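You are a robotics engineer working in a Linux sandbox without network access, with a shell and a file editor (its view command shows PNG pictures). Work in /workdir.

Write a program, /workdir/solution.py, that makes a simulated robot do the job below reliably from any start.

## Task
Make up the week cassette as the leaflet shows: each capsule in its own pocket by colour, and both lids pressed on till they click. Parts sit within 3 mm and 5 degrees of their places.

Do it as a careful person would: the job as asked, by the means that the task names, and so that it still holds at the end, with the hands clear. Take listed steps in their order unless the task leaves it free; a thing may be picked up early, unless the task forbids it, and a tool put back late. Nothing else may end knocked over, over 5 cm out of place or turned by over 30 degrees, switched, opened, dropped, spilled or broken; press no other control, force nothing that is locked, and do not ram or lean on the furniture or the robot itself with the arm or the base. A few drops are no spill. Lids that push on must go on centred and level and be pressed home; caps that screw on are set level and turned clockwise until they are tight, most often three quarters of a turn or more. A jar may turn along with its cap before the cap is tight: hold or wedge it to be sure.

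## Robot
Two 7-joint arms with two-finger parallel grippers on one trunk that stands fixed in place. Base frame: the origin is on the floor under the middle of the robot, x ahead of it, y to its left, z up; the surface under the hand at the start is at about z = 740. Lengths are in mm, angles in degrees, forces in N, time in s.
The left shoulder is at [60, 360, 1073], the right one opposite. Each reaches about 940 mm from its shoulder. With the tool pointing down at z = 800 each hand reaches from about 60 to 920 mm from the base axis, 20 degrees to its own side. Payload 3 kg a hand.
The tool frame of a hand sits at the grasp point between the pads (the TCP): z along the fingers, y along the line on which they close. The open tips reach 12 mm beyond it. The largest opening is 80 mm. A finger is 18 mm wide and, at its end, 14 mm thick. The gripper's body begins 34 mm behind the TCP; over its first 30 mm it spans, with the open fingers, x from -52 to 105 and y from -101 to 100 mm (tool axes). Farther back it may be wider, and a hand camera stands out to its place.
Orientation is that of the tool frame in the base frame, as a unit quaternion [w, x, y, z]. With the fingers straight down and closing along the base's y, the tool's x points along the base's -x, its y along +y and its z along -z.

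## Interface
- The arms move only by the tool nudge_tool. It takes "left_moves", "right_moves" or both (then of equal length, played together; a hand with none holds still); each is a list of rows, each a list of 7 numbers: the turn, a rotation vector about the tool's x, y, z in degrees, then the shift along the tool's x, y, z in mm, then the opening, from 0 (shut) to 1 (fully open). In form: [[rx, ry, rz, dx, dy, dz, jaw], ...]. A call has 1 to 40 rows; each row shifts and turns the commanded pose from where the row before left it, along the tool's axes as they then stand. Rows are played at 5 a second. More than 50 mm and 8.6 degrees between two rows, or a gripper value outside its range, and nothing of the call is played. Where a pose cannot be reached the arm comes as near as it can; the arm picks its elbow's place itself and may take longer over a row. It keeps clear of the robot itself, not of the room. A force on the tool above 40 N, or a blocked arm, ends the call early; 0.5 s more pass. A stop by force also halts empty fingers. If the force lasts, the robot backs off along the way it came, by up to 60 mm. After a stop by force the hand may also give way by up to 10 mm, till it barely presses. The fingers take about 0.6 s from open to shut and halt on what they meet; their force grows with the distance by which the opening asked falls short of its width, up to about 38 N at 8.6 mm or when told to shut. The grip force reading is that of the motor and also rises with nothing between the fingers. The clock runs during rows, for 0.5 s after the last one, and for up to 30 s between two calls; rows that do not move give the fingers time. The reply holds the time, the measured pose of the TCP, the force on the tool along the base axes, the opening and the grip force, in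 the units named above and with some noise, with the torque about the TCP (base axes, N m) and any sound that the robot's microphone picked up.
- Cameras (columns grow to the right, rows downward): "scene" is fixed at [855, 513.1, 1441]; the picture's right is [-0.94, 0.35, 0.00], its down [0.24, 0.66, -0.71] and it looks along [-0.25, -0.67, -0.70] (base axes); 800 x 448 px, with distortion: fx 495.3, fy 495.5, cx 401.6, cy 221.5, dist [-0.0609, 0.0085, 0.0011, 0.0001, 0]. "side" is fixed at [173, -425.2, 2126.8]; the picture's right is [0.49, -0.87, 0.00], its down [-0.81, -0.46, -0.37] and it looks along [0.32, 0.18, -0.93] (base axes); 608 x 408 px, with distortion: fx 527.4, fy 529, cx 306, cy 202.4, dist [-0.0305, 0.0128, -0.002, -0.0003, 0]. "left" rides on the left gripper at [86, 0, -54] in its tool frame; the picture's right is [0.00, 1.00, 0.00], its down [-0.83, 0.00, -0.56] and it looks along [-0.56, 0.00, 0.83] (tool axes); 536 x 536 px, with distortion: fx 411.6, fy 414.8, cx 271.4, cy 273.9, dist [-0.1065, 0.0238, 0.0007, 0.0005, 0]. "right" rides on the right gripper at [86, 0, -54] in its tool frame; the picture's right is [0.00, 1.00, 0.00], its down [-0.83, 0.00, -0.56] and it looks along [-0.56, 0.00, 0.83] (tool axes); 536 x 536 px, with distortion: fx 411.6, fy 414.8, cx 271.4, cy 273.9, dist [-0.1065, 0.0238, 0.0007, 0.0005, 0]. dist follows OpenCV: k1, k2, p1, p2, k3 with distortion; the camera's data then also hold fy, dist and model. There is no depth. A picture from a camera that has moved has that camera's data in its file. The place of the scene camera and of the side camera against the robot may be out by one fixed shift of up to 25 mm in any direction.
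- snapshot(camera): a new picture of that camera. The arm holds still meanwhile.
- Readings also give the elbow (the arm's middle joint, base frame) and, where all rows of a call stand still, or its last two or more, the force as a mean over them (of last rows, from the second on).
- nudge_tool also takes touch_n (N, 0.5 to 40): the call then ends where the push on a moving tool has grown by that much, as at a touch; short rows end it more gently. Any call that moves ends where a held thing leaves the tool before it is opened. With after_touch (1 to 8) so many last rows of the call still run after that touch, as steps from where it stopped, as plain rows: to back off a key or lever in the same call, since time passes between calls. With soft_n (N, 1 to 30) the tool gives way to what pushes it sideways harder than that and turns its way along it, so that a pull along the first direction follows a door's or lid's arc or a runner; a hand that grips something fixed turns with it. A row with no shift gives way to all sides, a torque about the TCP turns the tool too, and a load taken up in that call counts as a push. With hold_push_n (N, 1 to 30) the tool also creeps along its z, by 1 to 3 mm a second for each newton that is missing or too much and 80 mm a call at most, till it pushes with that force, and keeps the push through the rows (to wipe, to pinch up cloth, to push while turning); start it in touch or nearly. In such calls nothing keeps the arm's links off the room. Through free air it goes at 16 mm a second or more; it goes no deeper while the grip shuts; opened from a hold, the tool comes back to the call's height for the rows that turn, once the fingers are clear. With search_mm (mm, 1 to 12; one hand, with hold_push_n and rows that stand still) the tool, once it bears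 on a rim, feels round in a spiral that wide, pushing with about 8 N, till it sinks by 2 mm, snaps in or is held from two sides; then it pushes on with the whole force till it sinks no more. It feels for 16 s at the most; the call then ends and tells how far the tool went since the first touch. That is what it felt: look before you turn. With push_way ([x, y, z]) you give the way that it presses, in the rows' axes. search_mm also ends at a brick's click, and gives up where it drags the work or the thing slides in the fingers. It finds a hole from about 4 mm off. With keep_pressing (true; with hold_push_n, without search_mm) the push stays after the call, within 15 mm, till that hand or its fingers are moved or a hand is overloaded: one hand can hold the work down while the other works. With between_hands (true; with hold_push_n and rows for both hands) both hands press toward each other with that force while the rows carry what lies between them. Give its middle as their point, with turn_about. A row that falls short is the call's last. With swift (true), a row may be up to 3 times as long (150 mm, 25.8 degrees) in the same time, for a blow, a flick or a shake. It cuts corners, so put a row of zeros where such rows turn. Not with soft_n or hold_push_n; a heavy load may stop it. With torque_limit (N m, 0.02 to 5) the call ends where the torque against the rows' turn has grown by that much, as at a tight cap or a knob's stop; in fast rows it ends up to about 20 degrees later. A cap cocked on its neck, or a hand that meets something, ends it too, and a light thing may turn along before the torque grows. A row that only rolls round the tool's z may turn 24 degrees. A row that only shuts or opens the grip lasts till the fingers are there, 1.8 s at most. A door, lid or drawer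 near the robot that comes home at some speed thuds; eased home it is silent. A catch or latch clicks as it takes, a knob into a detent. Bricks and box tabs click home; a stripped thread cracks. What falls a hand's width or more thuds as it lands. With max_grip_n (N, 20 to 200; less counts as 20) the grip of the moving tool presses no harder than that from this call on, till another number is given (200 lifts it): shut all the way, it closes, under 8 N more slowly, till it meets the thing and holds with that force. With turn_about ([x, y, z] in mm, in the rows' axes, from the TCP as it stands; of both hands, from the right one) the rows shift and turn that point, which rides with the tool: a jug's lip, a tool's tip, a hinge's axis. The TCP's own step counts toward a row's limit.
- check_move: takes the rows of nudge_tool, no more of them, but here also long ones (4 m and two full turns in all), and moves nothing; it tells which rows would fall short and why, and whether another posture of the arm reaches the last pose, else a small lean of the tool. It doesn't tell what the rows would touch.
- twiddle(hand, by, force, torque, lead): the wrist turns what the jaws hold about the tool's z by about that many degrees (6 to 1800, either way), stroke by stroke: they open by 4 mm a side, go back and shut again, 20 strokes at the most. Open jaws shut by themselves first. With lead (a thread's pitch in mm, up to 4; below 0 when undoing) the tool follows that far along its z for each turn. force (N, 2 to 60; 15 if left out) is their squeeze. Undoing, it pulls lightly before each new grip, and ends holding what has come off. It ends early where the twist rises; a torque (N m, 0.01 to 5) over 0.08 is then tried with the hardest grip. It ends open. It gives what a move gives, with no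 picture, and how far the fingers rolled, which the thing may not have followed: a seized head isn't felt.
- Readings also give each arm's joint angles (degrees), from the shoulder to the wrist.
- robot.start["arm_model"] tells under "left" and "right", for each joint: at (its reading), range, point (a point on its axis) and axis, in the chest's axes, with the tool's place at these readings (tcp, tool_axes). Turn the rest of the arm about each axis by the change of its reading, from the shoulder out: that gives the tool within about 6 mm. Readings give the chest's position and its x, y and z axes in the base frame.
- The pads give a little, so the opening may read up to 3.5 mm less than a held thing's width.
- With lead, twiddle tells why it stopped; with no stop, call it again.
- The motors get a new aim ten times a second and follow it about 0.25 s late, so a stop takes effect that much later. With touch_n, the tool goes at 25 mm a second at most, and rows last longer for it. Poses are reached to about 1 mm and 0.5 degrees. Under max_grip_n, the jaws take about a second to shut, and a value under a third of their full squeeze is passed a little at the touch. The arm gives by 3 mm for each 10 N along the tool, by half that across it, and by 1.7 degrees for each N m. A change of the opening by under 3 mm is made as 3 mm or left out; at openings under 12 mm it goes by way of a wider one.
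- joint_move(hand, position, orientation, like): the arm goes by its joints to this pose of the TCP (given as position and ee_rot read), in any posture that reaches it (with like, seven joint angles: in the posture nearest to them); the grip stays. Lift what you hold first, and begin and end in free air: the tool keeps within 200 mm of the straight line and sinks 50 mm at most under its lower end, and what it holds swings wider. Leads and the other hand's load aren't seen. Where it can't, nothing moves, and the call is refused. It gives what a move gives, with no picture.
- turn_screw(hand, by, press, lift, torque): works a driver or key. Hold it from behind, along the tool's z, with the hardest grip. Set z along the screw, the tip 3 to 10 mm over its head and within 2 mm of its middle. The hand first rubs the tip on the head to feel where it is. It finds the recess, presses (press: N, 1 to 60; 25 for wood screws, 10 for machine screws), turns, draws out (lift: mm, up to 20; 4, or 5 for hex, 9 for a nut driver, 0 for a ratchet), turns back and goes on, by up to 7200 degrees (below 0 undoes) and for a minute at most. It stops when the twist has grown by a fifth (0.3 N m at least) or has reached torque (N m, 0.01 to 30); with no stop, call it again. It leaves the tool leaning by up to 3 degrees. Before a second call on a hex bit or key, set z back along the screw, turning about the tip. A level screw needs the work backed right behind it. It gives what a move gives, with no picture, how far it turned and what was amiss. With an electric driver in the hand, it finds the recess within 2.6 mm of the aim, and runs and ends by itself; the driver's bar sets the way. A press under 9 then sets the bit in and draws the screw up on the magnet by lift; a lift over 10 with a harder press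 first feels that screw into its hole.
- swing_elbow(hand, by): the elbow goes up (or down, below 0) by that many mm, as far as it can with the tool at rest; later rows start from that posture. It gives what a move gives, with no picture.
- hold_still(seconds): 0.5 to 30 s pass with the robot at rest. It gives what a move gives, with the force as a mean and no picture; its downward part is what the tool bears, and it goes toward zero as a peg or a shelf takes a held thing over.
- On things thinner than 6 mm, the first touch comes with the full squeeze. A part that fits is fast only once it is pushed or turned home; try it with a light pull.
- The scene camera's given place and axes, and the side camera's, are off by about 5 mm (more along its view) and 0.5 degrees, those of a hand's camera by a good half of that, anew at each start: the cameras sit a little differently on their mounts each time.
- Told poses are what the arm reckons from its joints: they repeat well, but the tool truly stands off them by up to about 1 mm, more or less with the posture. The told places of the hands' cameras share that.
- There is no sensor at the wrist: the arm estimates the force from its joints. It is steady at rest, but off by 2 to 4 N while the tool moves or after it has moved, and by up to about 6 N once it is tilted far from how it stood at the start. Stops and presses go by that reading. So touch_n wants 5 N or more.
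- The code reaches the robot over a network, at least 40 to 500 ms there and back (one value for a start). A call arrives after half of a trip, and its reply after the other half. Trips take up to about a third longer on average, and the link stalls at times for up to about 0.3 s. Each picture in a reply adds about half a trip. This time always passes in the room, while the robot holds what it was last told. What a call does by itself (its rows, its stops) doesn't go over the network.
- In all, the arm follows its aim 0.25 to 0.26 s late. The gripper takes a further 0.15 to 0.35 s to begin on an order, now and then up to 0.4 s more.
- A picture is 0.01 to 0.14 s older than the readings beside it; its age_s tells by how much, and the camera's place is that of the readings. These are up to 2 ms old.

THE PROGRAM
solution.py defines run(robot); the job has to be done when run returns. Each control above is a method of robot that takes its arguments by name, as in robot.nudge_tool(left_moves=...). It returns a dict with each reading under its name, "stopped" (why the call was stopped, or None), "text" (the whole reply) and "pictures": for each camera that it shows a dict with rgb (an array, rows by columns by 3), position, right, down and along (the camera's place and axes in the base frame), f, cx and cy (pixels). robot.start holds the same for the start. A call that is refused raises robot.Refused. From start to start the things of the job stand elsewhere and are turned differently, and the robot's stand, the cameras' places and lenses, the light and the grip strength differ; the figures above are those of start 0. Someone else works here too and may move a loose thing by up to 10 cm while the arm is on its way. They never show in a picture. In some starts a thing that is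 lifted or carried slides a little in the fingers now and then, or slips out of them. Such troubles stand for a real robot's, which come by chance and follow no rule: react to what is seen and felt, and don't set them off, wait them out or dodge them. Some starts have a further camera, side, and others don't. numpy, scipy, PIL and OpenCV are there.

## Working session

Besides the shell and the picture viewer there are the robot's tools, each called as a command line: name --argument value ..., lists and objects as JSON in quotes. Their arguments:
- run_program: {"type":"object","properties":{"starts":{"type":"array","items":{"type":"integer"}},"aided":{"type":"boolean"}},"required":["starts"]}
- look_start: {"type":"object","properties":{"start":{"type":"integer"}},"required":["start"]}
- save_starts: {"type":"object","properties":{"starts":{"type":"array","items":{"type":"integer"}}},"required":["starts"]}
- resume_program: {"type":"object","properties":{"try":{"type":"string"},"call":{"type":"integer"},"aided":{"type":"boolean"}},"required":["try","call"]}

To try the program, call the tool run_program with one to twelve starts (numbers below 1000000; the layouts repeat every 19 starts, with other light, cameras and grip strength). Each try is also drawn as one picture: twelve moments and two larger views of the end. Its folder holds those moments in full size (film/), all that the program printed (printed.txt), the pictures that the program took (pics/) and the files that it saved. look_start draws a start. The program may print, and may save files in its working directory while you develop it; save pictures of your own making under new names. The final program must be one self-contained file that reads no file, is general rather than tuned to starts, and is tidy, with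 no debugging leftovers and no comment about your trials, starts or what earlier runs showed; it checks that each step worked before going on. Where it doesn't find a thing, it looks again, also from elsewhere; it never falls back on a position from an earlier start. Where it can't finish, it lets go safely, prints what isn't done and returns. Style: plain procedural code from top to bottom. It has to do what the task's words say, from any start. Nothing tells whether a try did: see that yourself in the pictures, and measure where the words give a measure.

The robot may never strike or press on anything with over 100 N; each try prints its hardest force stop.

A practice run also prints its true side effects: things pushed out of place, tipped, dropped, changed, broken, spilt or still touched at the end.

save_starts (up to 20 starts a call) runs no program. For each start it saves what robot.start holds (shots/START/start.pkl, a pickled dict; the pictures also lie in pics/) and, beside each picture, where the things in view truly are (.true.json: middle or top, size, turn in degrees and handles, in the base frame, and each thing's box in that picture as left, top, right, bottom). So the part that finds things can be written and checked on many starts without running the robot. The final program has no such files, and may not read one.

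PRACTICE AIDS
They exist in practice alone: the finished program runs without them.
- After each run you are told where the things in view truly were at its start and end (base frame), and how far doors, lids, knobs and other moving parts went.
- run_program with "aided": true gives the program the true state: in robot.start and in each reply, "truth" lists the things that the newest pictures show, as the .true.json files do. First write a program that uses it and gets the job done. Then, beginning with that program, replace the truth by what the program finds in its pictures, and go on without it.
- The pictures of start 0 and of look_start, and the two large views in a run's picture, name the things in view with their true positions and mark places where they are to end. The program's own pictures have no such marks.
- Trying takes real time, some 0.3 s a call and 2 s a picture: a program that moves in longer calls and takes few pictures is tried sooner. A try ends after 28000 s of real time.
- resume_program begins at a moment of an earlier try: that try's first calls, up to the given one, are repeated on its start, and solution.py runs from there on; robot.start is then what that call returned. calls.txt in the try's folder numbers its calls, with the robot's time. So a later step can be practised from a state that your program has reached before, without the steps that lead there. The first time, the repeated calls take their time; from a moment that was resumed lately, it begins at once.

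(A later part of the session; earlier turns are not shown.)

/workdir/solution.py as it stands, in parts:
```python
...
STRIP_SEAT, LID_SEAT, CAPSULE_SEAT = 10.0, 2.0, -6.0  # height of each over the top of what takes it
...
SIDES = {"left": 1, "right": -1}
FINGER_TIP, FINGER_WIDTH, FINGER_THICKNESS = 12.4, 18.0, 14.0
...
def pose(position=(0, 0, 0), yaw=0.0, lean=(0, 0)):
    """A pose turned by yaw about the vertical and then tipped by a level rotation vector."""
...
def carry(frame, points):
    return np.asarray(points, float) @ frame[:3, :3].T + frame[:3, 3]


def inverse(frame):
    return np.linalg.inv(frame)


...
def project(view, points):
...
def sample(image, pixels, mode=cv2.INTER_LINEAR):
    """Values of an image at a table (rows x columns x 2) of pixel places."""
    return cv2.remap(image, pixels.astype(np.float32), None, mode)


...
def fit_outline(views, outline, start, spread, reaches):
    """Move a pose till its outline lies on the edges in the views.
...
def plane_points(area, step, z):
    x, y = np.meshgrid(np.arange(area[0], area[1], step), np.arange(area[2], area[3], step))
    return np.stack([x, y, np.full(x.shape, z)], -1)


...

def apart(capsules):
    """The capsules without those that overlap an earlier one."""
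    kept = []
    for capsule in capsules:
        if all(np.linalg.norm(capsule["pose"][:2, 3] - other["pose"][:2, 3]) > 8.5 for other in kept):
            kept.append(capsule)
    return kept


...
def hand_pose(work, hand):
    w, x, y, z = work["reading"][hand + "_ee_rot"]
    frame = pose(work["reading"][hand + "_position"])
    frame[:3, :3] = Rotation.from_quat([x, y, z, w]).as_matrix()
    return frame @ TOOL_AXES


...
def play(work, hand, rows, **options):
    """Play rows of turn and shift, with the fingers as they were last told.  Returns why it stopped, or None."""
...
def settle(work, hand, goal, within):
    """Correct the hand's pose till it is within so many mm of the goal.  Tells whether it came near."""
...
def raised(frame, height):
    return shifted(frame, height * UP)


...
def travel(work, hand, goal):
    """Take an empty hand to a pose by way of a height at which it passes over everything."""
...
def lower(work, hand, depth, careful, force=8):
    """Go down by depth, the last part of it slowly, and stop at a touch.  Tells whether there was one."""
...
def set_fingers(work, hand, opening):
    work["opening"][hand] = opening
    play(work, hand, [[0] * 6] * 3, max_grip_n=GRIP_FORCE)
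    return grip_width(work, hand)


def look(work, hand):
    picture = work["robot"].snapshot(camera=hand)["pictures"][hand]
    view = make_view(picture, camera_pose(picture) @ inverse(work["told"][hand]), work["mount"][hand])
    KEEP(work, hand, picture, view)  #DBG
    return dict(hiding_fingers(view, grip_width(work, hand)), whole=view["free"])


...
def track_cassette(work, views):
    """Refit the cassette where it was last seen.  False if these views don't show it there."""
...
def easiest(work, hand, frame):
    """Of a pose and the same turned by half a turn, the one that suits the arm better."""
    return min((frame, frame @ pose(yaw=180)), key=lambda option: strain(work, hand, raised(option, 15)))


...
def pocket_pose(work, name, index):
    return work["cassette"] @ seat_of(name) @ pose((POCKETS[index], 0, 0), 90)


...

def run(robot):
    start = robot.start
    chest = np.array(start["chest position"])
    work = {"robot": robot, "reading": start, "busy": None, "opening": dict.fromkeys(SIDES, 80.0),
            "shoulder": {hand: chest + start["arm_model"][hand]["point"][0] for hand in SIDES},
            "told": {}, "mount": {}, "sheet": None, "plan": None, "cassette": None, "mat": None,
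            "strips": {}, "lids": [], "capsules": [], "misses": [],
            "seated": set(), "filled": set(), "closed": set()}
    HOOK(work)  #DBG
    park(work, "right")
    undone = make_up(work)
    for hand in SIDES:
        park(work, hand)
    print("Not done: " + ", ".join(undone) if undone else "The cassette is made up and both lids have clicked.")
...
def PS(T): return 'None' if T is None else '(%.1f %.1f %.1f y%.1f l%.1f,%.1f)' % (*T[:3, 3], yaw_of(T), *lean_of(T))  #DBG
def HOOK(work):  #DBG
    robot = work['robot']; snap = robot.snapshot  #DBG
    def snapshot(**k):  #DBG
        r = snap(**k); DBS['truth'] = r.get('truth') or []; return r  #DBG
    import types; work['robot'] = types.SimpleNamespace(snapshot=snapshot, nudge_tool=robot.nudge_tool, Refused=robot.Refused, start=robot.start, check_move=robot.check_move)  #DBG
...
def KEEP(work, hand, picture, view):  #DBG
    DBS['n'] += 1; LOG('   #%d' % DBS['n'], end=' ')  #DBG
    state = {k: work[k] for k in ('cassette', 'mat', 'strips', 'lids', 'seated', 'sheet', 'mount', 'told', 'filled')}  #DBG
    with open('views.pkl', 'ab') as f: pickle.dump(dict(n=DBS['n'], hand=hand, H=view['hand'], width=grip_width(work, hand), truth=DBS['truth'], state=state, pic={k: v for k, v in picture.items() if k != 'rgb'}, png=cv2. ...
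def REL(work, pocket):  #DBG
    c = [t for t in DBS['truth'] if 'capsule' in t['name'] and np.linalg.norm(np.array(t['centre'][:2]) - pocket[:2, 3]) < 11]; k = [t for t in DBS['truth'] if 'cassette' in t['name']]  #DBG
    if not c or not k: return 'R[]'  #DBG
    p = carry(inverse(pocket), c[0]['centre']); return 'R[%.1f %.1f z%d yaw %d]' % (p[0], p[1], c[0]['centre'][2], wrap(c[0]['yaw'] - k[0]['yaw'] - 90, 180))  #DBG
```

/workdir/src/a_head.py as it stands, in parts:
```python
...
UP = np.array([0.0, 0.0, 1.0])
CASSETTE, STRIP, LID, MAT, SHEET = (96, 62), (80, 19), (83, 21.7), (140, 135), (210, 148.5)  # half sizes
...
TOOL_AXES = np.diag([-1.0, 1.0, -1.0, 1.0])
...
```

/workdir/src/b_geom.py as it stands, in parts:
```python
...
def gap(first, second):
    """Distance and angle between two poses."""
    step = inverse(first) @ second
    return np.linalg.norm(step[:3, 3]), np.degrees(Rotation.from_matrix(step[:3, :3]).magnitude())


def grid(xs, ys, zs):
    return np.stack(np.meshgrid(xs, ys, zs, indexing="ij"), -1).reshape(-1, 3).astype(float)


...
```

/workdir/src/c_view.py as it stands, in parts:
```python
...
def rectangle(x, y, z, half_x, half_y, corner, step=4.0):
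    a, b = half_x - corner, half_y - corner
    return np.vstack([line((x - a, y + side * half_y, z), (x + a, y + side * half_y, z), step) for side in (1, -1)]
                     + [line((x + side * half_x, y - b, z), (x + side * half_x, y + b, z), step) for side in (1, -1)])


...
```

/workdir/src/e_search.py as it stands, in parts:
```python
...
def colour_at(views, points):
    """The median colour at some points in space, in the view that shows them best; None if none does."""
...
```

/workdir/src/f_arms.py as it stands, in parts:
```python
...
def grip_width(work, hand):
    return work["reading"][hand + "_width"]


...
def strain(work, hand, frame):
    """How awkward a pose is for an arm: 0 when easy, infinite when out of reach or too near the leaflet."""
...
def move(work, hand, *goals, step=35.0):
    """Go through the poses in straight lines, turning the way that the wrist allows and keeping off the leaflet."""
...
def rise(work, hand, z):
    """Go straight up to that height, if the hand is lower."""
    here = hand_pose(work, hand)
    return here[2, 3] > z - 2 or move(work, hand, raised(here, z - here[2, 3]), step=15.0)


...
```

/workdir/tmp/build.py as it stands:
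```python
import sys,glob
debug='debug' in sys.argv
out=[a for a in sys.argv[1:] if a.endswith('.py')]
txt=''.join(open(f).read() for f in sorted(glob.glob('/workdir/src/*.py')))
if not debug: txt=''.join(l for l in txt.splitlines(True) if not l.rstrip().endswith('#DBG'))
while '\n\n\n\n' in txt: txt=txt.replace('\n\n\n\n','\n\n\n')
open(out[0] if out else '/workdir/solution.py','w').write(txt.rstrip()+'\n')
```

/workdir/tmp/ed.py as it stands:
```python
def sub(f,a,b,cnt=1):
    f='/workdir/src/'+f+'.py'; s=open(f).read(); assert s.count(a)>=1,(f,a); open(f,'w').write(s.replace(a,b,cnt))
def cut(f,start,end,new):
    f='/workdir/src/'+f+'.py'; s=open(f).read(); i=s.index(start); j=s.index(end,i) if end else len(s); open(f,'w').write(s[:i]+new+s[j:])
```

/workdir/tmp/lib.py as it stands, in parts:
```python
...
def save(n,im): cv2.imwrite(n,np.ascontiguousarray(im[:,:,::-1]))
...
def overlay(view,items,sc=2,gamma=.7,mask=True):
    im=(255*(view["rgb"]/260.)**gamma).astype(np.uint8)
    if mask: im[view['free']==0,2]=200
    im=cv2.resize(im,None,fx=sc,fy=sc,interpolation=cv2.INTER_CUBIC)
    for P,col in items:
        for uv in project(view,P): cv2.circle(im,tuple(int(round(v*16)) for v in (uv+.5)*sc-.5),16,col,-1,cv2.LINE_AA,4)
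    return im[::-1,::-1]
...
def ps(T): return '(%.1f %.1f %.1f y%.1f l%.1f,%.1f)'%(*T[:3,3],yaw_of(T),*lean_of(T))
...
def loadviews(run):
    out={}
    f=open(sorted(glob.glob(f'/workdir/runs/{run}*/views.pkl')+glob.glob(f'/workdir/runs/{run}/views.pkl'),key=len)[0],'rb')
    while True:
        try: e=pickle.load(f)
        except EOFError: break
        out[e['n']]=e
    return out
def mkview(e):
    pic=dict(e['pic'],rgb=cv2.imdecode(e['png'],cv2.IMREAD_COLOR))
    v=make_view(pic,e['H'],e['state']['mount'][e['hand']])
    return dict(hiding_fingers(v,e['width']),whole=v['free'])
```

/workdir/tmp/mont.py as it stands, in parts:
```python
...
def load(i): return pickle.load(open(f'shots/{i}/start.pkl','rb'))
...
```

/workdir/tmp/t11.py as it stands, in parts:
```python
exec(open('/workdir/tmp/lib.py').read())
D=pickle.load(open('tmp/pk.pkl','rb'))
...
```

```bash
cd /workdir && cat > tmp/dev.py <<'EOF'
# usage: dev.py RUN VIEW driver.py  -> solution.py that resumes with the state of that view; prints the call number
import sys,base64,subprocess
exec(open('/workdir/tmp/lib.py').read())
run,n,drv=sys.argv[1],int(sys.argv[2]),sys.argv[3]
e=loadviews(run)[n]; st=dict(e['state'])
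calls=[l.split()[0] for l in open(f'/workdir/runs/{run}/calls.txt') if 'snapshot' in l]
def lit(o):
    if isinstance(o,np.ndarray): return 'np.array(%r)'%o.tolist()
    if isinstance(o,dict): return '{'+','.join(f'{k!r}:{lit(v)}' for k,v in o.items())+'}'
    if isinstance(o,(list,tuple)): return ('[%s]' if isinstance(o,list) else '(%s,)')%','.join(map(lit,o))
    return repr(o) if not isinstance(o,np.generic) else repr(o.item())
subprocess.run(['python3','/workdir/tmp/build.py','debug'])
open('/workdir/solution.py','a').write(f'''

def run(robot):
    work = dict(robot=robot, reading=robot.start, busy={e['hand']!r}, opening={{h: robot.start[h + '_width'] for h in SIDES}}, capsules=[], misses=[], closed=set(),
                shoulder={{h: np.array([60., 360. * SIDES[h], 1073.]) for h in SIDES}},
                plan={{'morning': 'green red green red green white white'.split(), 'evening': 'black white black red black green black'.split()}})
    work.update({lit(st)})
    HOOK(work)
    drive(work, {e['hand']!r})

'''+open(drv).read())
print('resume',run,'call',calls[n-1],'hand',e['hand'])
EOF
python3 - <<'EOF'
exec(open('/workdir/tmp/ed.py').read())
sub('z_debug',"'told', 'filled')","'told', 'filled', 'capsules', 'closed', 'opening')")
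sub('e_search','def apart(','''def capsule_skew(view, frame):
    """By how much a capsule is turned from this pose: the turn at which the streaks along it line up best."""
    patch, yaws, sharpness = plane_points((-7.5, 7.6, -5, 5.1), 0.25, 0), np.arange(-10, 10.1, 0.5), []
    for yaw in yaws:
        shade = np.log(sample(view["rgb"], project(view, carry(frame @ pose(yaw=yaw), patch)), cv2.INTER_CUBIC).clip(1))
        steps = shade[2:] - shade[:-2]
        steps /= np.linalg.norm(steps, axis=2, keepdims=True) + 0.04
        sharpness.append(np.sum(steps.mean(axis=1) ** 2))
    return yaws[np.argmax(sharpness)]


def apart(''')
EOF
cat > tmp/d1.py <<'EOF'
def measure(work, hand, name, index):
    pocket = pocket_pose(work, name, index)
    travel(work, hand, easiest(work, hand, pocket) @ pose((35, 0, 40)))
    view = look(work, hand); track_cassette(work, [view]); pocket = pocket_pose(work, name, index)
    frame, share, _ = fit_outline([view], capsule_outline, raised(pocket, CAPSULE_SEAT), (2, 1, 0.1, 0.01, 0.01, 0.01), (3, 1.5, 1))
    s = capsule_skew(view, frame); print('skew', s, PS(inverse(pocket) @ frame), REL(work, pocket)); return s

def drive(work, hand):
    name, index = 'morning', 1
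    s = measure(work, hand, name, index)
    set_fingers(work, hand, 0)
    for k in range(2):
        pocket = pocket_pose(work, name, index)
        goal = easiest(work, hand, pocket @ pose((0, 0, FINGER_TIP), 90 + s / 2))
        travel(work, hand, raised(goal, 6)); settle(work, hand, raised(goal, 6), 0.5)
        lower(work, hand, 10, 10, 7)
        print('touch', PS(inverse(goal) @ hand_pose(work, hand)), work['reading'][hand + '_force'])
        play(work, hand, [[0] * 6] * 2 + [[0, 0, s / 4, 0, 0, 0]] * 4 + [[0] * 6] * 2, hold_push_n=7)
        print('after', PS(inverse(goal) @ hand_pose(work, hand)), work['reading'][hand + '_force'])
        s = measure(work, hand, name, index)
        if abs(s) < 2: break
EOF
python3 tmp/dev.py 007_start3 36 tmp/d1.py
```

```text
resume 007_start3 call 146 hand left
```

resume_program --try "007_start3" --call 146 --aided true

```text
start 3: the program ran to its end; ended at 289 s after 20 calls; force stops 0; side effects: none; picture: runs/009_start3/film.png
truly, at the start (base frame, mm): week cassette middle [643.0, -177.0, 747.0], turned -100.0 degrees; morning strip middle [441.0, -377.0, 749.0], turned 88.0 degrees; moringa capsule middle [580.0, 119.0, 749.0], turned 0.0 degrees; beetroot capsule middle [700.0, 120.0, 749.0], turned 7.0 degrees; moringa capsule middle [486.0, 113.0, 745.0], turned -13.0 degrees; beetroot capsule middle [724.0, 69.0, 749.0], turned -59.0 degrees; moringa capsule middle [500.0, 13.0, 745.0], turned 49.0 degrees; calcium capsule middle [760.0, 120.0, 749.0], turned -7.0 degrees; calcium capsule middle [760.0, 70.0, 749.0], turned 7.0 degrees; evening strip middle [637.0, -501.0, 753.0], turned -92.0 degrees; black seed capsule middle [639.0, 169.0, 749.0], turned -7.0 degrees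; calcium capsule middle [744.0, 176.0, 749.0], turned 156.0 degrees; black seed capsule middle [640.0, 119.0, 749.0], turned -7.0 degrees; beetroot capsule middle [683.0, 152.0, 749.0], turned -159.0 degrees; black seed capsule middle [655.0, 86.0, 749.0], turned 133.0 degrees; moringa capsule middle [602.0, 199.0, 749.0], turned -97.0 degrees
truly, at the end (base frame, mm): week cassette middle [642.0, -176.0, 747.0], turned -100.0 degrees; morning strip middle [672.0, -177.0, 755.0], turned -100.0 degrees; moringa capsule middle [580.0, 119.0, 749.0], turned 0.0 degrees; beetroot capsule middle [700.0, 120.0, 749.0], turned 7.0 degrees; moringa capsule middle [486.0, 113.0, 745.0], turned -13.0 degrees; beetroot capsule middle [724.0, 69.0, 749.0], turned -59.0 degrees; moringa capsule middle [682.0, -117.0, 758.0], turned -10.0 degrees; calcium capsule middle [760.0, 120.0, 749.0], turned -7.0 degrees; calcium capsule middle [760.0, 70.0, 749.0], turned 7.0 degrees; evening strip middle [613.0, -167.0, 755.0], turned -100.0 degrees; black seed capsule middle [639.0, 169.0, 749.0], turned -7.0 degrees; calcium capsule middle [744.0, 176.0, 749.0], turned 156.0 degrees; black seed capsule middle [640.0, 119.0, 749.0], turned -7.0 degrees; beetroot capsule middle [680.0, -138.0, 758.0], turned 177.0 degrees; black seed capsule middle [655.0, 86.0, 749.0], turned 133.0 degrees; moringa capsule middle [602.0, 199.0, 749.0], turned -97.0 degrees
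skew 7.0 (0.5 -0.5 -6.0 y0.0 l-0.0,-0.0) R[1.2 -0.2 z758 yaw 7]
touch (-0.0 -0.6 -1.1 y0.1 l0.1,-0.2) [-1.8, 0.6, 4.5]
after (1.4 0.4 -1.1 y-7.1 l0.2,-0.7) [-0.7, 0.9, 6.8]
skew 9.0 (0.7 -1.0 -6.0 y0.0 l-0.0,0.0) R[0.6 1.6 z758 yaw 7]
touch (-0.0 0.6 -1.0 y0.1 l-0.0,0.2) [0.5, 1.4, 0.8]
after (0.8 0.8 -1.0 y-8.6 l-0.0,-0.2) [-1.5, 1.5, 8.8]
skew 9.0 (0.6 -1.1 -6.0 y-0.0 l-0.0,-0.0) R[0.6 1.9 z758 yaw 7]
```

```bash
cd /workdir && cat > tmp/d1.py <<'EOF'
def drive(work, hand):
    set_fingers(work, hand, 0)
    print('width', grip_width(work, hand))
    def probe(tag, goal):
        move(work, hand, raised(goal, 6)); settle(work, hand, raised(goal, 6), 0.4)
        lower(work, hand, 14, 14, 7)
        print(tag, PS(inverse(goal) @ hand_pose(work, hand)), work['reading'][hand + '_force'])
        rise(work, hand, goal[2, 3] + 6)
    P = pocket_pose(work, 'morning', 3)
    g = easiest(work, hand, P @ pose((0, 0, FINGER_TIP), 90)); travel(work, hand, raised(g, 6))
    probe('wall', g @ pose((11, 0, 0)))
    for x, y in ((0, 0), (1.5, 0), (-1.5, 0), (3, 0), (-3, 0), (0, 1.5), (0, -1.5), (0, 3)):
        probe('empty %s %s' % (x, y), g @ pose((x, y, 0)))
    probe('red', easiest(work, hand, pocket_pose(work, 'morning', 1) @ pose((0, 0, FINGER_TIP), 90)))
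    probe('green', easiest(work, hand, pocket_pose(work, 'morning', 0) @ pose((0, 0, FINGER_TIP), 90)))
EOF
python3 tmp/dev.py 007_start3 36 tmp/d1.py
```

```text
resume 007_start3 call 146 hand left
```

resume_program --try "007_start3" --call 146

```text
start 3: the program ran to its end; ended at 371 s after 79 calls; force stops 0; side effects: none; picture: runs/010_start3/film.png
truly, at the start (base frame, mm): week cassette middle [643.0, -177.0, 747.0], turned -100.0 degrees; morning strip middle [441.0, -377.0, 749.0], turned 88.0 degrees; moringa capsule middle [580.0, 119.0, 749.0], turned 0.0 degrees; beetroot capsule middle [700.0, 120.0, 749.0], turned 7.0 degrees; moringa capsule middle [486.0, 113.0, 745.0], turned -13.0 degrees; beetroot capsule middle [724.0, 69.0, 749.0], turned -59.0 degrees; moringa capsule middle [500.0, 13.0, 745.0], turned 49.0 degrees; calcium capsule middle [760.0, 120.0, 749.0], turned -7.0 degrees; calcium capsule middle [760.0, 70.0, 749.0], turned 7.0 degrees; evening strip middle [637.0, -501.0, 753.0], turned -92.0 degrees; black seed capsule middle [639.0, 169.0, 749.0], turned -7.0 degrees; calcium capsule middle [744.0, 176.0, 749.0], turned 156.0 degrees; black seed capsule middle [640.0, 119.0, 749.0], turned -7.0 degrees; beetroot capsule middle [683.0, 152.0, 749.0], turned -159.0 degrees; black seed capsule middle [655.0, 86.0, 749.0], turned 133.0 degrees; moringa capsule middle [602.0, 199.0, 749.0], turned -97.0 degrees
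truly, at the end (base frame, mm): week cassette middle [642.0, -176.0, 747.0], turned -100.0 degrees; morning strip middle [673.0, -178.0, 755.0], turned -100.0 degrees; moringa capsule middle [580.0, 119.0, 749.0], turned 0.0 degrees; beetroot capsule middle [700.0, 120.0, 749.0], turned 7.0 degrees; moringa capsule middle [486.0, 113.0, 745.0], turned -13.0 degrees; beetroot capsule middle [724.0, 69.0, 749.0], turned -59.0 degrees; moringa capsule middle [682.0, -117.0, 758.0], turned -10.0 degrees; calcium capsule middle [760.0, 120.0, 749.0], turned -7.0 degrees; calcium capsule middle [760.0, 70.0, 749.0], turned 7.0 degrees; evening strip middle [613.0, -167.0, 755.0], turned -100.0 degrees; black seed capsule middle [639.0, 169.0, 749.0], turned -7.0 degrees; calcium capsule middle [744.0, 176.0, 749.0], turned 156.0 degrees; black seed capsule middle [640.0, 119.0, 749.0], turned -7.0 degrees; beetroot capsule middle [680.0, -138.0, 758.0], turned 177.0 degrees; black seed capsule middle [655.0, 86.0, 749.0], turned 133.0 degrees; moringa capsule middle [602.0, 199.0, 749.0], turned -97.0 degrees
width 0.0
wall (3.7 6.4 1.2 y-5.0 l-0.3,0.2) [1.2, 1.0, 0.2]
empty 0 0 (12.1 7.8 -0.8 y-3.5 l-0.3,0.2) [0.6, -1.3, 0.7]
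empty 1.5 0 (9.9 8.5 -1.1 y-3.0 l-0.3,0.1) [-0.1, 0.5, 2.9]
empty -1.5 0 (11.3 9.5 -0.9 y-2.0 l-0.3,0.1) [-1.6, 0.0, 0.4]
empty 3 0 (6.5 9.4 -0.9 y-2.0 l-0.3,0.2) [-2.2, -0.2, 1.5]
empty -3 0 (11.1 10.8 -1.0 y-1.5 l-0.2,0.1) [-0.7, 0.1, 1.8]
empty 0 1.5 (8.0 9.5 -1.1 y-1.5 l-0.2,0.1) [0.2, -0.1, 1.1]
empty 0 -1.5 (7.4 12.7 -1.0 y-0.9 l-0.3,0.1) [-1.1, 0.4, 1.7]
empty 0 3 (6.3 8.4 -0.9 y-0.9 l-0.4,0.2) [1.2, 3.7, 0.5]
red (1.0 0.5 -1.1 y0.3 l-0.2,-0.1) [0.5, -0.3, 0.2]
green (0.2 0.1 -0.9 y0.3 l0.0,0.0) [-0.6, 0.8, 2.0]
```

```bash
cd /workdir
cat > tmp/d1.py <<'EOF'
def drive(work, hand):
    set_fingers(work, hand, 0)
    def probe(tag, goal):
        move(work, hand, raised(goal, 8)); ok = settle(work, hand, raised(goal, 8), 0.4)
        lower(work, hand, 16, 16, 7)
        print(tag, ok, PS(inverse(goal) @ hand_pose(work, hand)))
        rise(work, hand, goal[2, 3] + 8)
    P = pocket_pose(work, 'evening', 1)
    g = easiest(work, hand, P @ pose((0, 0, FINGER_TIP), 90)); travel(work, hand, raised(g, 8))
    probe('wall', g @ pose((11, 0, 0)))
    for x, y in ((0, 0), (1.5, 0), (-1.5, 0), (3, 0), (0, 1.5), (0, -1.5)):
        probe('empty %s %s' % (x, y), g @ pose((x, y, 0)))
    for lean in (10, 20):
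        probe('lean y %s' % lean, g @ pose((0, 0, -FINGER_TIP), 0, (0, lean)) @ pose((-5, 0, FINGER_TIP)))
    g = easiest(work, hand, P @ pose((0, 0, FINGER_TIP), 0)); travel(work, hand, raised(g, 8))
    for lean in (15, 25):
        probe('lean x %s' % lean, g @ pose((0, -3, -FINGER_TIP), 0, (lean, 0)) @ pose((0, 14, FINGER_TIP)))
EOF
python3 tmp/dev.py 007_start3 36 tmp/d1.py
```

```text
resume 007_start3 call 146 hand left
```

resume_program --try "007_start3" --call 146

```text
start 3: the program ran to its end; ended at 380 s after 75 calls; force stops 0; side effects: none; picture: runs/011_start3/film.png
truly, at the start (base frame, mm): week cassette middle [643.0, -177.0, 747.0], turned -100.0 degrees; morning strip middle [441.0, -377.0, 749.0], turned 88.0 degrees; moringa capsule middle [580.0, 119.0, 749.0], turned 0.0 degrees; beetroot capsule middle [700.0, 120.0, 749.0], turned 7.0 degrees; moringa capsule middle [486.0, 113.0, 745.0], turned -13.0 degrees; beetroot capsule middle [724.0, 69.0, 749.0], turned -59.0 degrees; moringa capsule middle [500.0, 13.0, 745.0], turned 49.0 degrees; calcium capsule middle [760.0, 120.0, 749.0], turned -7.0 degrees; calcium capsule middle [760.0, 70.0, 749.0], turned 7.0 degrees; evening strip middle [637.0, -501.0, 753.0], turned -92.0 degrees; black seed capsule middle [639.0, 169.0, 749.0], turned -7.0 degrees; calcium capsule middle [744.0, 176.0, 749.0], turned 156.0 degrees; black seed capsule middle [640.0, 119.0, 749.0], turned -7.0 degrees; beetroot capsule middle [683.0, 152.0, 749.0], turned -159.0 degrees; black seed capsule middle [655.0, 86.0, 749.0], turned 133.0 degrees; moringa capsule middle [602.0, 199.0, 749.0], turned -97.0 degrees
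truly, at the end (base frame, mm): week cassette middle [642.0, -176.0, 747.0], turned -100.0 degrees; morning strip middle [673.0, -177.0, 755.0], turned -100.0 degrees; moringa capsule middle [580.0, 119.0, 749.0], turned 0.0 degrees; beetroot capsule middle [700.0, 120.0, 749.0], turned 7.0 degrees; moringa capsule middle [486.0, 113.0, 745.0], turned -13.0 degrees; beetroot capsule middle [724.0, 69.0, 749.0], turned -59.0 degrees; moringa capsule middle [682.0, -117.0, 758.0], turned -10.0 degrees; calcium capsule middle [760.0, 120.0, 749.0], turned -7.0 degrees; calcium capsule middle [760.0, 70.0, 749.0], turned 7.0 degrees; evening strip middle [613.0, -167.0, 755.0], turned -100.0 degrees; black seed capsule middle [639.0, 169.0, 749.0], turned -7.0 degrees; calcium capsule middle [744.0, 176.0, 749.0], turned 156.0 degrees; black seed capsule middle [640.0, 119.0, 749.0], turned -7.0 degrees; beetroot capsule middle [680.0, -138.0, 758.0], turned 177.0 degrees; black seed capsule middle [655.0, 86.0, 749.0], turned 133.0 degrees; moringa capsule middle [602.0, 199.0, 749.0], turned -97.0 degrees
wall True (0.5 0.5 -1.1 y-0.0 l-0.1,-0.2)
empty 0 0 True (0.2 0.8 -1.0 y-0.2 l0.1,0.2)
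empty 1.5 0 True (-0.2 0.9 -1.0 y0.2 l-0.1,-0.2)
empty -1.5 0 True (-0.4 0.0 -0.7 y-0.0 l0.0,0.0)
empty 3 0 True (-0.6 0.6 -1.3 y-0.0 l0.0,0.0)
empty 0 1.5 True (-0.4 0.4 -1.0 y-0.0 l0.0,0.0)
empty 0 -1.5 True (-0.0 0.0 -1.0 y-0.0 l-0.2,-0.4)
lean y 10 True (0.8 -0.1 -2.4 y0.0 l0.0,0.4)
lean y 20 True (1.6 0.4 -3.5 y-0.1 l-0.0,-0.1)
lean x 15 True (-0.0 -0.8 -3.7 y0.1 l0.2,0.0)
lean x 25 True (-0.2 -3.1 -5.4 y-0.3 l0.1,0.2)
```

```bash
cd /workdir && cat > tmp/d1.py <<'EOF'
def measure(work, hand, name, index):
    pocket = pocket_pose(work, name, index)
    travel(work, hand, easiest(work, hand, pocket) @ pose((35, 0, 40)))
    view = look(work, hand); track_cassette(work, [view]); pocket = pocket_pose(work, name, index)
    frame, share, _ = fit_outline([view], capsule_outline, raised(pocket, CAPSULE_SEAT), (2, 1, 0.1, 0.01, 0.01, 0.01), (3, 1.5, 1))
    s = capsule_skew(view, frame); print('skew', s, PS(inverse(pocket) @ frame), REL(work, pocket)); return s

def drive(work, hand):
    name, index = 'morning', 1
    s = measure(work, hand, name, index)
    set_fingers(work, hand, 0)
    for k in range(3):
        pocket = pocket_pose(work, name, index)
        sides = [(pocket @ pose(yaw=yaw), side) for yaw in (0, 180) for side in (1, -1)]
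        goals = [(f @ pose((0, 5.5 * side, -3), 0, (-20 * side, 0)) @ pose((0, -14 * side, FINGER_TIP)), -side * f[:3, 1]) for f, side in sides]
        goal, way = min(goals, key=lambda g: strain(work, hand, g[0]))
        travel(work, hand, raised(goal, 9)); settle(work, hand, raised(goal, 9), 0.5)
        lower(work, hand, 13, 13, 7)
        print('touch', PS(inverse(goal) @ hand_pose(work, hand)), work['reading'][hand + '_force'])
        step = (hand_pose(work, hand) @ TOOL_AXES)[:3, :3].T
        play(work, hand, [[0, 0, 0, *(step @ -UP)]] * 1 + [[0, 0, 0, *(step @ way)]] * 4)
        print('after', PS(inverse(goal) @ hand_pose(work, hand)), work['reading'][hand + '_force'])
        s = measure(work, hand, name, index)
        if abs(s) < 2: break
EOF
python3 tmp/dev.py 007_start3 36 tmp/d1.py
```

```text
resume 007_start3 call 146 hand left
```

resume_program --try "007_start3" --call 146 --aided true

```text
start 3: the program ran to its end; ended at 301 s after 29 calls; force stops 0; side effects: none; picture: runs/012_start3/film.png
truly, at the start (base frame, mm): week cassette middle [643.0, -177.0, 747.0], turned -100.0 degrees; morning strip middle [441.0, -377.0, 749.0], turned 88.0 degrees; moringa capsule middle [580.0, 119.0, 749.0], turned 0.0 degrees; beetroot capsule middle [700.0, 120.0, 749.0], turned 7.0 degrees; moringa capsule middle [486.0, 113.0, 745.0], turned -13.0 degrees; beetroot capsule middle [724.0, 69.0, 749.0], turned -59.0 degrees; moringa capsule middle [500.0, 13.0, 745.0], turned 49.0 degrees; calcium capsule middle [760.0, 120.0, 749.0], turned -7.0 degrees; calcium capsule middle [760.0, 70.0, 749.0], turned 7.0 degrees; evening strip middle [637.0, -501.0, 753.0], turned -92.0 degrees; black seed capsule middle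 [639.0, 169.0, 749.0], turned -7.0 degrees; calcium capsule middle [744.0, 176.0, 749.0], turned 156.0 degrees; black seed capsule middle [640.0, 119.0, 749.0], turned -7.0 degrees; beetroot capsule middle [683.0, 152.0, 749.0], turned -159.0 degrees; black seed capsule middle [655.0, 86.0, 749.0], turned 133.0 degrees; moringa capsule middle [602.0, 199.0, 749.0], turned -97.0 degrees
truly, at the end (base frame, mm): week cassette middle [642.0, -177.0, 747.0], turned -100.0 degrees; morning strip middle [673.0, -179.0, 755.0], turned -100.0 degrees; moringa capsule middle [580.0, 119.0, 749.0], turned 0.0 degrees; beetroot capsule middle [700.0, 120.0, 749.0], turned 7.0 degrees; moringa capsule middle [486.0, 113.0, 745.0], turned -13.0 degrees; beetroot capsule middle [724.0, 69.0, 749.0], turned -59.0 degrees; moringa capsule middle [683.0, -119.0, 758.0], turned -10.0 degrees; calcium capsule middle [760.0, 120.0, 749.0], turned -7.0 degrees; calcium capsule middle [760.0, 70.0, 749.0], turned 7.0 degrees; evening strip middle [613.0, -167.0, 755.0], turned -100.0 degrees; black seed capsule middle [639.0, 169.0, 749.0], turned -7.0 degrees; calcium capsule middle [744.0, 176.0, 749.0], turned 156.0 degrees; black seed capsule middle [640.0, 119.0, 749.0], turned -7.0 degrees; beetroot capsule middle [681.0, -140.0, 758.0], turned 171.0 degrees; black seed capsule middle [655.0, 86.0, 749.0], turned 133.0 degrees; moringa capsule middle [602.0, 199.0, 749.0], turned -97.0 degrees
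skew 6.5 (0.6 -0.0 -6.0 y0.0 l-0.0,-0.0) R[1.0 0.0 z758 yaw 7]
touch (0.7 -0.2 -1.3 y-0.2 l0.5,-0.3) [0.4, -0.6, 5.1]
after (1.0 -2.5 -1.7 y-0.1 l0.3,-0.3) [-1.6, 1.9, 5.3]
skew 4.5 (0.9 0.1 -6.0 y0.0 l-0.0,-0.0) R[2.3 -0.1 z758 yaw 5]
touch (0.6 0.5 -1.7 y-0.0 l-0.1,0.1) [-1.9, 0.3, 2.5]
after (1.3 -1.7 -2.0 y0.1 l-0.0,0.1) [-2.2, 4.4, 4.9]
skew 3.0 (0.8 -0.1 -6.0 y0.0 l-0.0,-0.0) R[1.7 -0.6 z758 yaw 3]
touch (0.2 -0.3 -1.6 y0.0 l-0.1,0.1) [-1.7, -0.2, 4.8]
after (0.6 -2.3 -2.0 y0.1 l-0.0,-0.0) [-4.1, 4.4, 7.7]
skew 1.0 (1.0 -0.2 -6.0 y-0.0 l-0.0,-0.0) R[1.5 -0.6 z758 yaw 1]
```

```bash
cd /workdir
cat > tmp/t12.py <<'EOF'
exec(open('/workdir/tmp/lib.py').read())
import collections
D=pickle.load(open('tmp/pk.pkl','rb'))
PLAN={'morning': 'green red green red green white white'.split(), 'evening': 'black white black red black green black'.split()}
R=collections.defaultdict(list)
for d in D:
    if d['run']=='008_start0' and d['name']=='evening' and d['index']>3: continue
    for k in (0,1):
        i=d['index']+k
        if i>6: continue
        P=d['P']@pose((0,-22*k,0)); v=d['v']
        inside=colour_at([v],carry(P,grid(np.arange(-6,7,2),(-2,-1,0,1,2),CAPSULE_SEAT+2))); ground=colour_at([v],carry(P,grid(np.arange(-10,11,4),(-11,11),0)))
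        if inside is None or ground is None: continue
        t=np.log(inside/ground); l=np.log(inside)
        R[d['name'],'empty' if k else PLAN[d['name']][i]].append([t.mean(),t[0]-t[2],t[1]-(t[0]+t[2])/2,l[0]-l[2],l[0]-l[1]])
for k in sorted(R):
    X=np.array(R[k]); print(k,len(X),*['[%.2f %.2f %.2f]'%tuple(np.percentile(c,[0,50,100])) for c in X.T])
EOF
python3 tmp/t12.py
```

```text
('evening', 'black') 19 [-1.15 -0.97 -0.84] [0.52 0.57 0.63] [0.00 0.01 0.03] [0.16 0.24 0.39] [0.03 0.08 0.17]
('evening', 'empty') 34 [-1.54 -0.83 -0.44] [-0.37 -0.04 0.03] [-0.04 -0.02 0.03] [-0.59 -0.34 -0.27] [-0.34 -0.18 -0.12]
('evening', 'green') 5 [-0.68 -0.61 -0.52] [0.69 0.85 0.90] [0.40 0.54 0.57] [0.35 0.49 0.58] [-0.34 -0.30 -0.25]
('evening', 'red') 7 [-0.77 -0.62 -0.59] [1.12 1.22 1.27] [-0.50 -0.43 -0.37] [0.80 0.87 1.01] [0.75 0.87 0.94]
('evening', 'white') 7 [0.08 0.33 0.38] [0.44 0.54 0.56] [0.02 0.02 0.03] [0.13 0.21 0.30] [0.01 0.05 0.13]
('morning', 'empty') 42 [-1.11 -0.74 -0.39] [-0.25 0.04 0.33] [-0.10 -0.01 0.10] [0.59 1.04 1.36] [0.13 0.21 0.29]
('morning', 'green') 21 [-0.72 -0.60 -0.48] [-0.51 -0.43 -0.28] [0.13 0.22 0.28] [0.28 0.52 0.63] [-0.32 -0.26 -0.21]
('morning', 'red') 14 [-0.73 -0.66 -0.54] [-0.19 -0.06 0.04] [-0.72 -0.66 -0.55] [0.77 0.90 1.04] [0.70 0.82 0.90]
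('morning', 'white') 14 [0.14 0.32 0.40] [-0.78 -0.74 -0.51] [-0.28 -0.26 -0.17] [0.15 0.26 0.32] [0.04 0.07 0.10]
```

```bash
cd /workdir && cat > tmp/t13.py <<'EOF'
exec(open('/workdir/tmp/lib.py').read())
E=loadviews('008_start9'); ims=[]
last=None
for n,e in E.items():
    m=e['state']['mat']
    if m is not None and (last is None or gap(m,last)[0]>1): print(n,ps(m)); last=m
for n in (93,94):
    v=mkview(E[n]); M=E[94]['state']['mat']
    ims.append(overlay(v,[(carry(M,rectangle(0,0,0,*MAT,10,2.)[:,:3]),(255,0,0))],1))
n=max(E); v=mkview(E[n]); ims.append(overlay(v,[],1,mask=False))
save('tmp/o.png',np.hstack(ims))
EOF
python3 tmp/t13.py; grep -n "568 -39\|567 -44" runs/008_start9/log.txt | cut -c1-130 | head -4; tail -22 runs/008_start9/log.txt | grep -v "^stopped" | cut -c1-140
```

```text
12 (666.0 73.3 748.2 y-0.2 l-0.0,0.0)
28 (664.7 77.0 748.2 y-0.6 l-0.0,0.0)
32 (660.7 77.8 748.2 y-0.0 l-0.0,0.0)
36 (663.6 77.8 748.2 y-0.3 l-0.0,0.0)
40 (666.7 75.8 748.2 y-0.1 l-0.0,0.0)
44 (663.1 75.8 748.3 y-0.0 l-0.0,0.0)
48 (666.2 76.3 748.3 y-0.3 l-0.0,0.0)
52 (665.6 75.1 748.3 y-0.1 l-0.0,0.0)
54 (661.3 78.6 748.3 y0.0 l-0.0,0.0)
58 (669.1 74.6 748.3 y-0.5 l-0.0,0.0)
62 (664.7 72.8 748.3 y-0.2 l-0.0,0.0)
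67 (666.0 74.3 748.4 y-0.1 l-0.0,0.0)
71 (661.3 75.4 748.4 y-0.2 l-0.0,0.0)
75 (664.3 72.1 748.4 y-0.1 l-0.0,0.0)
122:   #70    #71 capsule right black (652.4 9.9 748.8 y163.5 l0.2,0.8) 1.0 T[567 -44 749 y172 t0]
147:   #83    #84 capsule right green (568.0 -37.4 749.3 y171.2 l0.0,0.0) 1.0 T[568 -39 749 y173 t30]
150:   #85    #86 capsule right green (567.9 -37.2 749.2 y-8.1 l0.0,0.3) 1.0 T[568 -39 749 y173 t30]
153:   #87    #88 capsule right green (568.1 -37.7 749.6 y-8.2 l0.0,0.3) 1.0 T[568 -39 749 y173 t30]
   #113 held (0.1 -0.0 -14.7 y-0.0 l0.0,0.1) 0.97
   #114 cassette (614.7 -263.8 754.9 y-91.9 l0.2,-0.1) 0.97 0.81 T[615 -265 747 y-92 t0]
strip under lid (0.1 -0.2 0.1 y0.2 l-0.0,0.0) 0.91
   #115 held (0.6 -0.1 -14.7 y-0.1 l0.0,0.3) 0.89
settle 0.33 0.35
pressed 7 (-0.0 -0.8 0.7 y0.4 l0.1,-0.3) [3.8, -1.2, 1.0] None
pressed 18 (0.3 -1.3 0.6 y0.4 l0.0,-0.2) [3.3, -1.2, 3.2] None
pressed 28 (0.1 -1.5 -3.5 y0.2 l-0.1,-0.1) [1.0, -1.6, 4.1] snap
   #116 part (802.7 -565.9 744.9 y87.7 l1.8,0.3) 0.73 1.0 T[646 -262 755 y-91 t0]
   #117 part (802.0 -567.7 747.9 y87.6 l0.9,-2.2) 0.84 1.0 T[646 -262 755 y-91 t0]
grasp (-0.2 0.7 2.2 y0.2 l-0.2,0.0)
   #118 held (0.3 0.4 -12.6 y-0.1 l0.2,0.3) 0.94
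   #119 cassette (615.0 -264.1 755.4 y-91.9 l0.1,0.1) 0.93 0.81 T[615 -265 747 y-92 t0]
strip under lid (0.0 -0.2 0.1 y0.1 l0.0,-0.0) 0.9
   #120 held (-0.3 0.4 -15.5 y0.1 l0.3,0.3) 0.7
pressed 7 (-0.5 -0.1 -2.9 y0.1 l-0.2,-0.2) [2.2, -0.3, 1.3] None
pressed 18 (-0.6 -0.5 -4.3 y0.1 l0.3,-0.2) [1.6, -0.3, 1.4] snap
```

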